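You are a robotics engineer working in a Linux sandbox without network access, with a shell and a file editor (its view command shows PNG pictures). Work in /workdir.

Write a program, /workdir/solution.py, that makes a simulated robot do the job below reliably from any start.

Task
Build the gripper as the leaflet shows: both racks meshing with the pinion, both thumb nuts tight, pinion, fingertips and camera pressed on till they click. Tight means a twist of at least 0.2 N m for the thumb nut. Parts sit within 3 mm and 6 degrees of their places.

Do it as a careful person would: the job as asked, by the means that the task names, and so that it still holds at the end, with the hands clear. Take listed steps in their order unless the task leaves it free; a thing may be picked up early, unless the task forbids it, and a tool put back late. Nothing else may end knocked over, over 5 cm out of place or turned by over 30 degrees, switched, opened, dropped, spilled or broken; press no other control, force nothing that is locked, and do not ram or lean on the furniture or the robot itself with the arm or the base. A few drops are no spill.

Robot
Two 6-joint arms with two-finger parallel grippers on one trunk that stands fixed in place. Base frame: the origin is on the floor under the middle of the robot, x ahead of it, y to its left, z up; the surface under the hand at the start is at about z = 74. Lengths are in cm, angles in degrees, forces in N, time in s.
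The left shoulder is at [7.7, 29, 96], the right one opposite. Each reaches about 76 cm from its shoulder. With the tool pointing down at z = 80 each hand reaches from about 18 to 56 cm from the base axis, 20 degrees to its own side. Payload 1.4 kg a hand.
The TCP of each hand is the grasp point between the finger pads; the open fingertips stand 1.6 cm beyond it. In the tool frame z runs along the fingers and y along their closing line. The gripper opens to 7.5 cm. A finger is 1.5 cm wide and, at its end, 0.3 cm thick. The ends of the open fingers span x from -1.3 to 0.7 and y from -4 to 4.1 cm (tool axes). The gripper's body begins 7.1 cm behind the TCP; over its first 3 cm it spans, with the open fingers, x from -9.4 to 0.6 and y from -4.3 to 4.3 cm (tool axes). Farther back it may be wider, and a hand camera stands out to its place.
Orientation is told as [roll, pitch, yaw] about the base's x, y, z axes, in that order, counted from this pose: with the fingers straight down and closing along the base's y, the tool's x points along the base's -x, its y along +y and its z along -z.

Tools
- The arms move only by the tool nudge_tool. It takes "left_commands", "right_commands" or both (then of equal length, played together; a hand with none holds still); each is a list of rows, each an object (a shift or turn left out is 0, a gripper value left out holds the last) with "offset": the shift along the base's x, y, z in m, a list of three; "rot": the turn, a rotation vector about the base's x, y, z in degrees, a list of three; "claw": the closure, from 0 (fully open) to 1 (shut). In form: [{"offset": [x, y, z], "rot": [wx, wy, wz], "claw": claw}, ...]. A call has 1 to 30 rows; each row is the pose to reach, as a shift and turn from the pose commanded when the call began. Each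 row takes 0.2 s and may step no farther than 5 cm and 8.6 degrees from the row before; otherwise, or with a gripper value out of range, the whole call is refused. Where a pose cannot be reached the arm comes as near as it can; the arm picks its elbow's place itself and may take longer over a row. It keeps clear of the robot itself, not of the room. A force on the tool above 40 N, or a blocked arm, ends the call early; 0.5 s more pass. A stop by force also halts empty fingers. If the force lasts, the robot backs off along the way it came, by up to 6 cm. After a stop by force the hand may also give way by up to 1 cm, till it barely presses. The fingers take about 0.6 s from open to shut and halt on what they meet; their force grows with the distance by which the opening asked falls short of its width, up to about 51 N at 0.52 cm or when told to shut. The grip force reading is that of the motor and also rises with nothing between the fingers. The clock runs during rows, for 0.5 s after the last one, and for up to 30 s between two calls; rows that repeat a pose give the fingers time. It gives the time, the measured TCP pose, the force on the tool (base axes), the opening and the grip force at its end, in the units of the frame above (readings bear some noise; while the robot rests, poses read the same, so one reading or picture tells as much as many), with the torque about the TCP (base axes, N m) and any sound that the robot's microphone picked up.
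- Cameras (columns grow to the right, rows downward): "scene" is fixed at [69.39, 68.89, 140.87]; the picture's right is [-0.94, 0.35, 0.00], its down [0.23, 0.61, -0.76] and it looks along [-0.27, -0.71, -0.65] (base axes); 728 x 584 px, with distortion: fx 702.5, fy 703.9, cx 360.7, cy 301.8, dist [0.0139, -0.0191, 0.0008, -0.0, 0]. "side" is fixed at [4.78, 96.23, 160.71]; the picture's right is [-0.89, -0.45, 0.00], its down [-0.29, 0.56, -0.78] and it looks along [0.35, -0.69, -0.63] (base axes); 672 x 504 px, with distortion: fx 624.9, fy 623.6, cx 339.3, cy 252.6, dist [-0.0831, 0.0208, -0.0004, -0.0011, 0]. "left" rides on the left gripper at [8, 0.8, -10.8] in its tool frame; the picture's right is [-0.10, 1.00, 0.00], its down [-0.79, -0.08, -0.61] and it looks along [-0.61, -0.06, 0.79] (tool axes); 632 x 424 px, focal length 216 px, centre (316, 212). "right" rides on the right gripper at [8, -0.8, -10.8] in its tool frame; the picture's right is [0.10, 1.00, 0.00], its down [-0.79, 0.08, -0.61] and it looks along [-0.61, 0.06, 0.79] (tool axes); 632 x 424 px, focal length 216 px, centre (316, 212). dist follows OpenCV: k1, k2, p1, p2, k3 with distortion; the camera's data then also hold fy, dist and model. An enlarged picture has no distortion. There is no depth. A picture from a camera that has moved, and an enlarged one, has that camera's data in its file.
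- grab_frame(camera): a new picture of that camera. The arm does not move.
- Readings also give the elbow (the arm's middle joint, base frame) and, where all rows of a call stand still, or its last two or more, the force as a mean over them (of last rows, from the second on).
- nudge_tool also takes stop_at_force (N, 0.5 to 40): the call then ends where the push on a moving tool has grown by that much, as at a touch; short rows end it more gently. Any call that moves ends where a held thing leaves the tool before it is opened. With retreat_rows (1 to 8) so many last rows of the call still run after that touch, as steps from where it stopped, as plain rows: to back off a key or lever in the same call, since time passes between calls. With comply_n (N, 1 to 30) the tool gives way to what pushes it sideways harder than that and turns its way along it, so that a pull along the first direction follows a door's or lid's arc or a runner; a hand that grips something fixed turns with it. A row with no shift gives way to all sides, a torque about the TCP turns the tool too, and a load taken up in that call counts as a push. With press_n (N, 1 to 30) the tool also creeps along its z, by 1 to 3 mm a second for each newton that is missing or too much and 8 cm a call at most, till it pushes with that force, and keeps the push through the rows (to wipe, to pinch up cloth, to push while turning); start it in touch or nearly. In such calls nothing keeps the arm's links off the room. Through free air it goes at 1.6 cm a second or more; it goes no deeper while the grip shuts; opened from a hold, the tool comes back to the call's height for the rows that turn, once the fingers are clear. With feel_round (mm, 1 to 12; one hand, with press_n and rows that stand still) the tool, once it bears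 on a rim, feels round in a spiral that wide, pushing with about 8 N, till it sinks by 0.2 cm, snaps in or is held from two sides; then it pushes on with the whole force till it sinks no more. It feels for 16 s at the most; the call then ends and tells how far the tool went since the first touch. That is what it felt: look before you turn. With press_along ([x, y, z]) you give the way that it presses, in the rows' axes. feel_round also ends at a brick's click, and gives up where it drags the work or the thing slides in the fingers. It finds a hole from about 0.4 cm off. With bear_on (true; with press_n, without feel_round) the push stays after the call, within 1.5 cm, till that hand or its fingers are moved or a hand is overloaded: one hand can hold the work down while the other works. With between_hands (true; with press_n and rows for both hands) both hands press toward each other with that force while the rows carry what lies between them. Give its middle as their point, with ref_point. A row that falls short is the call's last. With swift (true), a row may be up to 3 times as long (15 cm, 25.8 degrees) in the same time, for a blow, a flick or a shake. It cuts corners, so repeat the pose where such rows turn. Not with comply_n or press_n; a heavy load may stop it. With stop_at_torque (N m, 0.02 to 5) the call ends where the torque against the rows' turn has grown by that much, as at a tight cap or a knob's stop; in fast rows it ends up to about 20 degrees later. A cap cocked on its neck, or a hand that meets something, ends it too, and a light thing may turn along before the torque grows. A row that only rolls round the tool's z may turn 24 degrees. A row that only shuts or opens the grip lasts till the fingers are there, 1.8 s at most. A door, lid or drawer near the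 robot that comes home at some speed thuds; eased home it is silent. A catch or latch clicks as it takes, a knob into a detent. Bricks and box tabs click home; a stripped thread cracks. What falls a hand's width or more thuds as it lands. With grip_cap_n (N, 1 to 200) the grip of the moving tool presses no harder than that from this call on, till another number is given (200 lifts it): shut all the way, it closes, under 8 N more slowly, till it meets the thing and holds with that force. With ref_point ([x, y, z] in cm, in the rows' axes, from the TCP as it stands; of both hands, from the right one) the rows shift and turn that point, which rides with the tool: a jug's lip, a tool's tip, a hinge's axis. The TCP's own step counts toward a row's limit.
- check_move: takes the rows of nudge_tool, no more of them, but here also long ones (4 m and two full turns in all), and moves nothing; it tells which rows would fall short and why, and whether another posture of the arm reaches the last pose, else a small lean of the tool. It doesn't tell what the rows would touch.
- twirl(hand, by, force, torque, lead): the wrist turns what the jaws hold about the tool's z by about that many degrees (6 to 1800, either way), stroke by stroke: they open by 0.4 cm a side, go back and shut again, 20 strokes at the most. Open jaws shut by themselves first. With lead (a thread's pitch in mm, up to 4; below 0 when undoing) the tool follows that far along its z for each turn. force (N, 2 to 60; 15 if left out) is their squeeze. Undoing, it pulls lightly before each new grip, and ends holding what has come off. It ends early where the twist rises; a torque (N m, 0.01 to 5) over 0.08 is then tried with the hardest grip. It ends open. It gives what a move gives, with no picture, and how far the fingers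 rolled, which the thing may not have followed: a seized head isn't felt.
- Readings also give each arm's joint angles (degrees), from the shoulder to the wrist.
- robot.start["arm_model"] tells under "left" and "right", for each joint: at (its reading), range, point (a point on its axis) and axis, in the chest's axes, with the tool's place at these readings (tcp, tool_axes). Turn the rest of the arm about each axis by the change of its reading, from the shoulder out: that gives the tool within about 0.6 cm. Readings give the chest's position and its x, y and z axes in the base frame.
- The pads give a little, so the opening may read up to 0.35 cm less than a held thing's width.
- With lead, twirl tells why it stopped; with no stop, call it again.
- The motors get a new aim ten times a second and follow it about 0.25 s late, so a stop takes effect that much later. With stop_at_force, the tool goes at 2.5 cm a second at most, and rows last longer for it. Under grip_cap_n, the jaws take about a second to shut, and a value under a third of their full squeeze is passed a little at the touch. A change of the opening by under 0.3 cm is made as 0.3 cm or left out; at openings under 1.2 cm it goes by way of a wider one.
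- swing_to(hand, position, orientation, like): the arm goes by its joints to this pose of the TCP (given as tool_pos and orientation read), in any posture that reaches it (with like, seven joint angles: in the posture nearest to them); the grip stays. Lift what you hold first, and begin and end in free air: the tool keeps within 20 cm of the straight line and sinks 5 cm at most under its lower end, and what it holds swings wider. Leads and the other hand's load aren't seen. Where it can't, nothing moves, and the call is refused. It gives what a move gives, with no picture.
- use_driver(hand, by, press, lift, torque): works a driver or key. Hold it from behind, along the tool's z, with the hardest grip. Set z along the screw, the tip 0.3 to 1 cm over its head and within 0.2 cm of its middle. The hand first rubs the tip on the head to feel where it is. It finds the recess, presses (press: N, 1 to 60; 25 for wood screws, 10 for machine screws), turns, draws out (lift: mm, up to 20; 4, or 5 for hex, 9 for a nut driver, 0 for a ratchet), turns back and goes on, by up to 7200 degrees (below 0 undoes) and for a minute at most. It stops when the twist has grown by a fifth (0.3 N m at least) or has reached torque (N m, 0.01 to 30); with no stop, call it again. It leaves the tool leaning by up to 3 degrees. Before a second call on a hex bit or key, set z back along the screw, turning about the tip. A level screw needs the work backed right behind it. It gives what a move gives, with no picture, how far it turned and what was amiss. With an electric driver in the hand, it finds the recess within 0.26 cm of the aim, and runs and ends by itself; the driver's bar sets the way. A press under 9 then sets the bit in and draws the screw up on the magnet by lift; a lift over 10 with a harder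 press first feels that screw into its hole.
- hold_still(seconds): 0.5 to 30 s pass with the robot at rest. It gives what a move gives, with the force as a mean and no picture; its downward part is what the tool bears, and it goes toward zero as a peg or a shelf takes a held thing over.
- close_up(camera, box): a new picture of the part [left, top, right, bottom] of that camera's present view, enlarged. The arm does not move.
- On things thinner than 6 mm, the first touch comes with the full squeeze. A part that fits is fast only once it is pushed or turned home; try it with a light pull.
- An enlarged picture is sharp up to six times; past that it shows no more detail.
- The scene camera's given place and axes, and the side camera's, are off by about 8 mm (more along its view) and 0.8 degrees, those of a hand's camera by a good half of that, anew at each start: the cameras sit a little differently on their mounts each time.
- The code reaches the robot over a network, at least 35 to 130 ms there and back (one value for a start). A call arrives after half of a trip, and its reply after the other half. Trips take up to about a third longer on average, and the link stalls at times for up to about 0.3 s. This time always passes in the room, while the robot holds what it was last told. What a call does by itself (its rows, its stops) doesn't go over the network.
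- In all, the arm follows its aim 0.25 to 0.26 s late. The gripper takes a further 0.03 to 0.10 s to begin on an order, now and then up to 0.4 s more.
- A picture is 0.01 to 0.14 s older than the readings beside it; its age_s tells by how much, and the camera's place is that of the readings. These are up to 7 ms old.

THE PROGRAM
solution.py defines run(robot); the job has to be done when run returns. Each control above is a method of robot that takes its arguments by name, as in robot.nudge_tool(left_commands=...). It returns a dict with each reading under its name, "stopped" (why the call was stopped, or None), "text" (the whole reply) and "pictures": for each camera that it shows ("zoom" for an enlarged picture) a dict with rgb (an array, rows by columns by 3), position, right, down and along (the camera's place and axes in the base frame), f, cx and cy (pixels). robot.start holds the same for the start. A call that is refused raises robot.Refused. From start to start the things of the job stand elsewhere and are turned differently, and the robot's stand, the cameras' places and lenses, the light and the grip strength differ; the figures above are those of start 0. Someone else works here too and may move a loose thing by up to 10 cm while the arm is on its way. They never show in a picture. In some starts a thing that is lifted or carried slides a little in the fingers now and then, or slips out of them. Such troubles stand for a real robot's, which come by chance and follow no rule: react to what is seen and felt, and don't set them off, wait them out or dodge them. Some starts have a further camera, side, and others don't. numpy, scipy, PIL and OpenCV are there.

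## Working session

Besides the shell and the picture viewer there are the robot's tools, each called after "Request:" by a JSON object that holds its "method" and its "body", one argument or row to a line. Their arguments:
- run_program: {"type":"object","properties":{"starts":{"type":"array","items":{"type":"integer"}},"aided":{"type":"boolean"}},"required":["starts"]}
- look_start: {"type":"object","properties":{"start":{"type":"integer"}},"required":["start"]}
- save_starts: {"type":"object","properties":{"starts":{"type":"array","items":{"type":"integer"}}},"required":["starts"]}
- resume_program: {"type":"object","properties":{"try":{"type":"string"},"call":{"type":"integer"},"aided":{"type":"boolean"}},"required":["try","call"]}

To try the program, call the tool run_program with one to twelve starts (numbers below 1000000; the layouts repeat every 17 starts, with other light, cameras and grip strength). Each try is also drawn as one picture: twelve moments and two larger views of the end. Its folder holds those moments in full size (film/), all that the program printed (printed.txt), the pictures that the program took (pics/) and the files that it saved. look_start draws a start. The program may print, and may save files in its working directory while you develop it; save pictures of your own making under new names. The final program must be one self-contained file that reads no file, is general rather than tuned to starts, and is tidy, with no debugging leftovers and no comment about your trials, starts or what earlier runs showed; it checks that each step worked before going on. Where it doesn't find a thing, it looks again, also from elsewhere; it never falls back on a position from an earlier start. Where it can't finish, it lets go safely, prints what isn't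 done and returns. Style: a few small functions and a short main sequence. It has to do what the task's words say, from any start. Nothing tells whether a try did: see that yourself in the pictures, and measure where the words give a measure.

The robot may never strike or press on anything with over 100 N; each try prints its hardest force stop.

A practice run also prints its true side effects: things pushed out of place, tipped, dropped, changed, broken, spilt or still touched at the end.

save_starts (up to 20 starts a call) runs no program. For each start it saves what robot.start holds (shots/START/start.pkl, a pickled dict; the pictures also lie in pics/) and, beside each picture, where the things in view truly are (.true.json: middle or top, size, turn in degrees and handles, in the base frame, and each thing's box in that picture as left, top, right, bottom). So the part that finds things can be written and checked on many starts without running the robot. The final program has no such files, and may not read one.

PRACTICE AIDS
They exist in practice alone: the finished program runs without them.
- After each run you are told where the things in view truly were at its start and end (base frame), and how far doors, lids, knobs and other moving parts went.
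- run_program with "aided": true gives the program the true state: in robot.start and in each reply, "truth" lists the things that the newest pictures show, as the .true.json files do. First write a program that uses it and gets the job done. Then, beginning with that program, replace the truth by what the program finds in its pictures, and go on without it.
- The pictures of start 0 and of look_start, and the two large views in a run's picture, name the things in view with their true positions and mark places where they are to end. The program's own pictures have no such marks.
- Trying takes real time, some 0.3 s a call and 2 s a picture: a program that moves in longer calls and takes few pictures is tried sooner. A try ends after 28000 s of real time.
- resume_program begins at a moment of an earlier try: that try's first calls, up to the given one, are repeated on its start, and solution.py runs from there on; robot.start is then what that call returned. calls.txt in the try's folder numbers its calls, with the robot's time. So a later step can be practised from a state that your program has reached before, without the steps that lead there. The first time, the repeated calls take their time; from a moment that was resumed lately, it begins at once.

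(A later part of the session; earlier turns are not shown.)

View /workdir/dev/m.png

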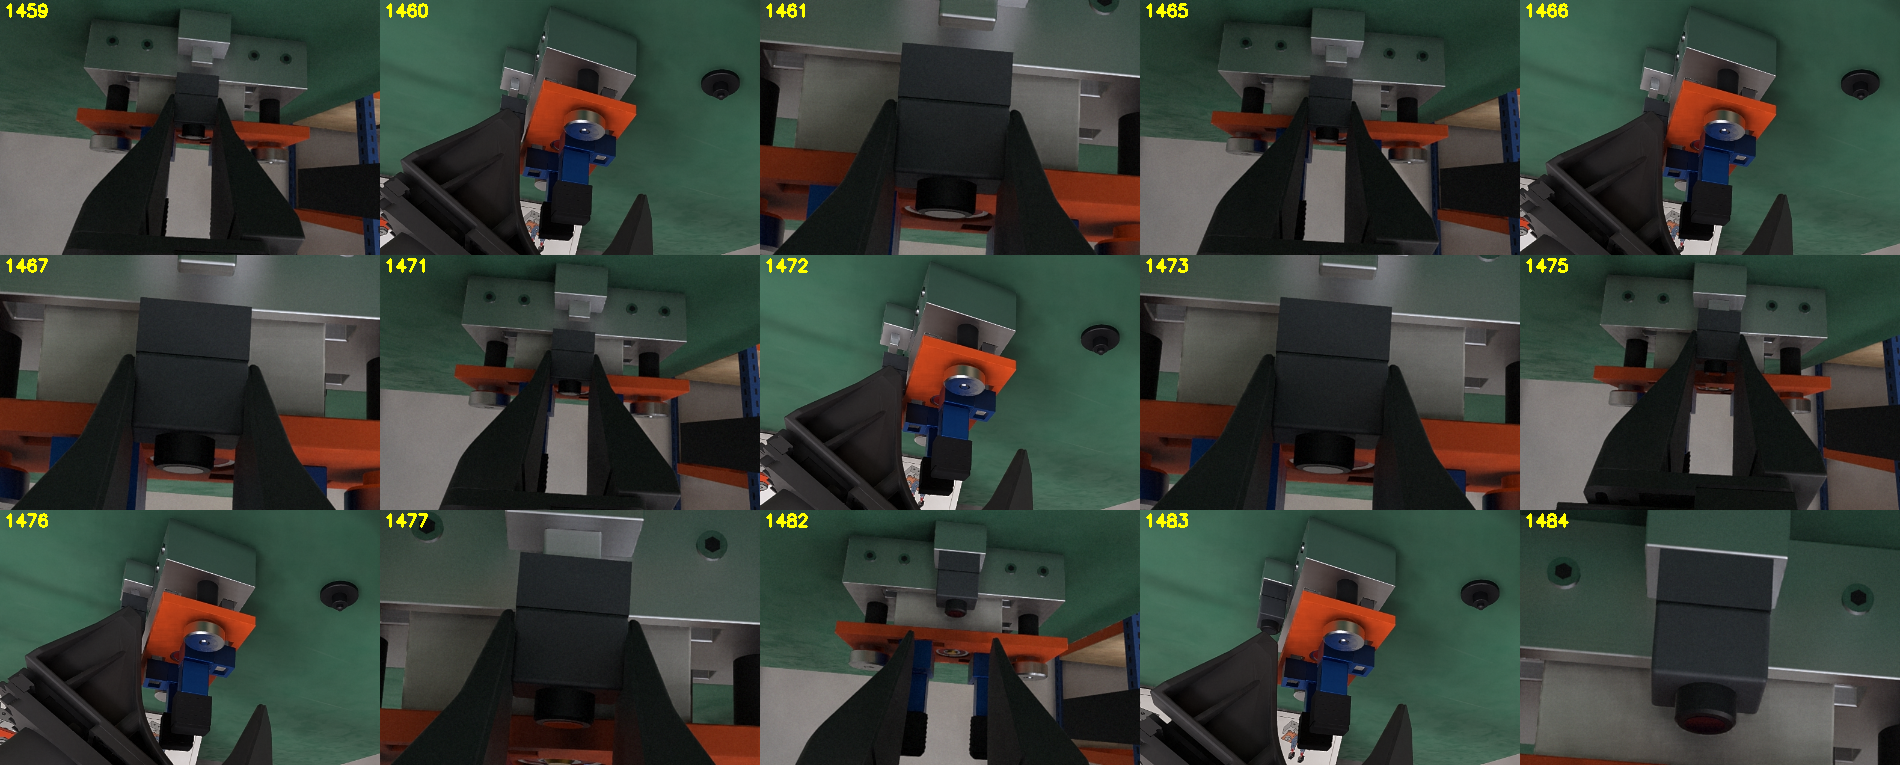

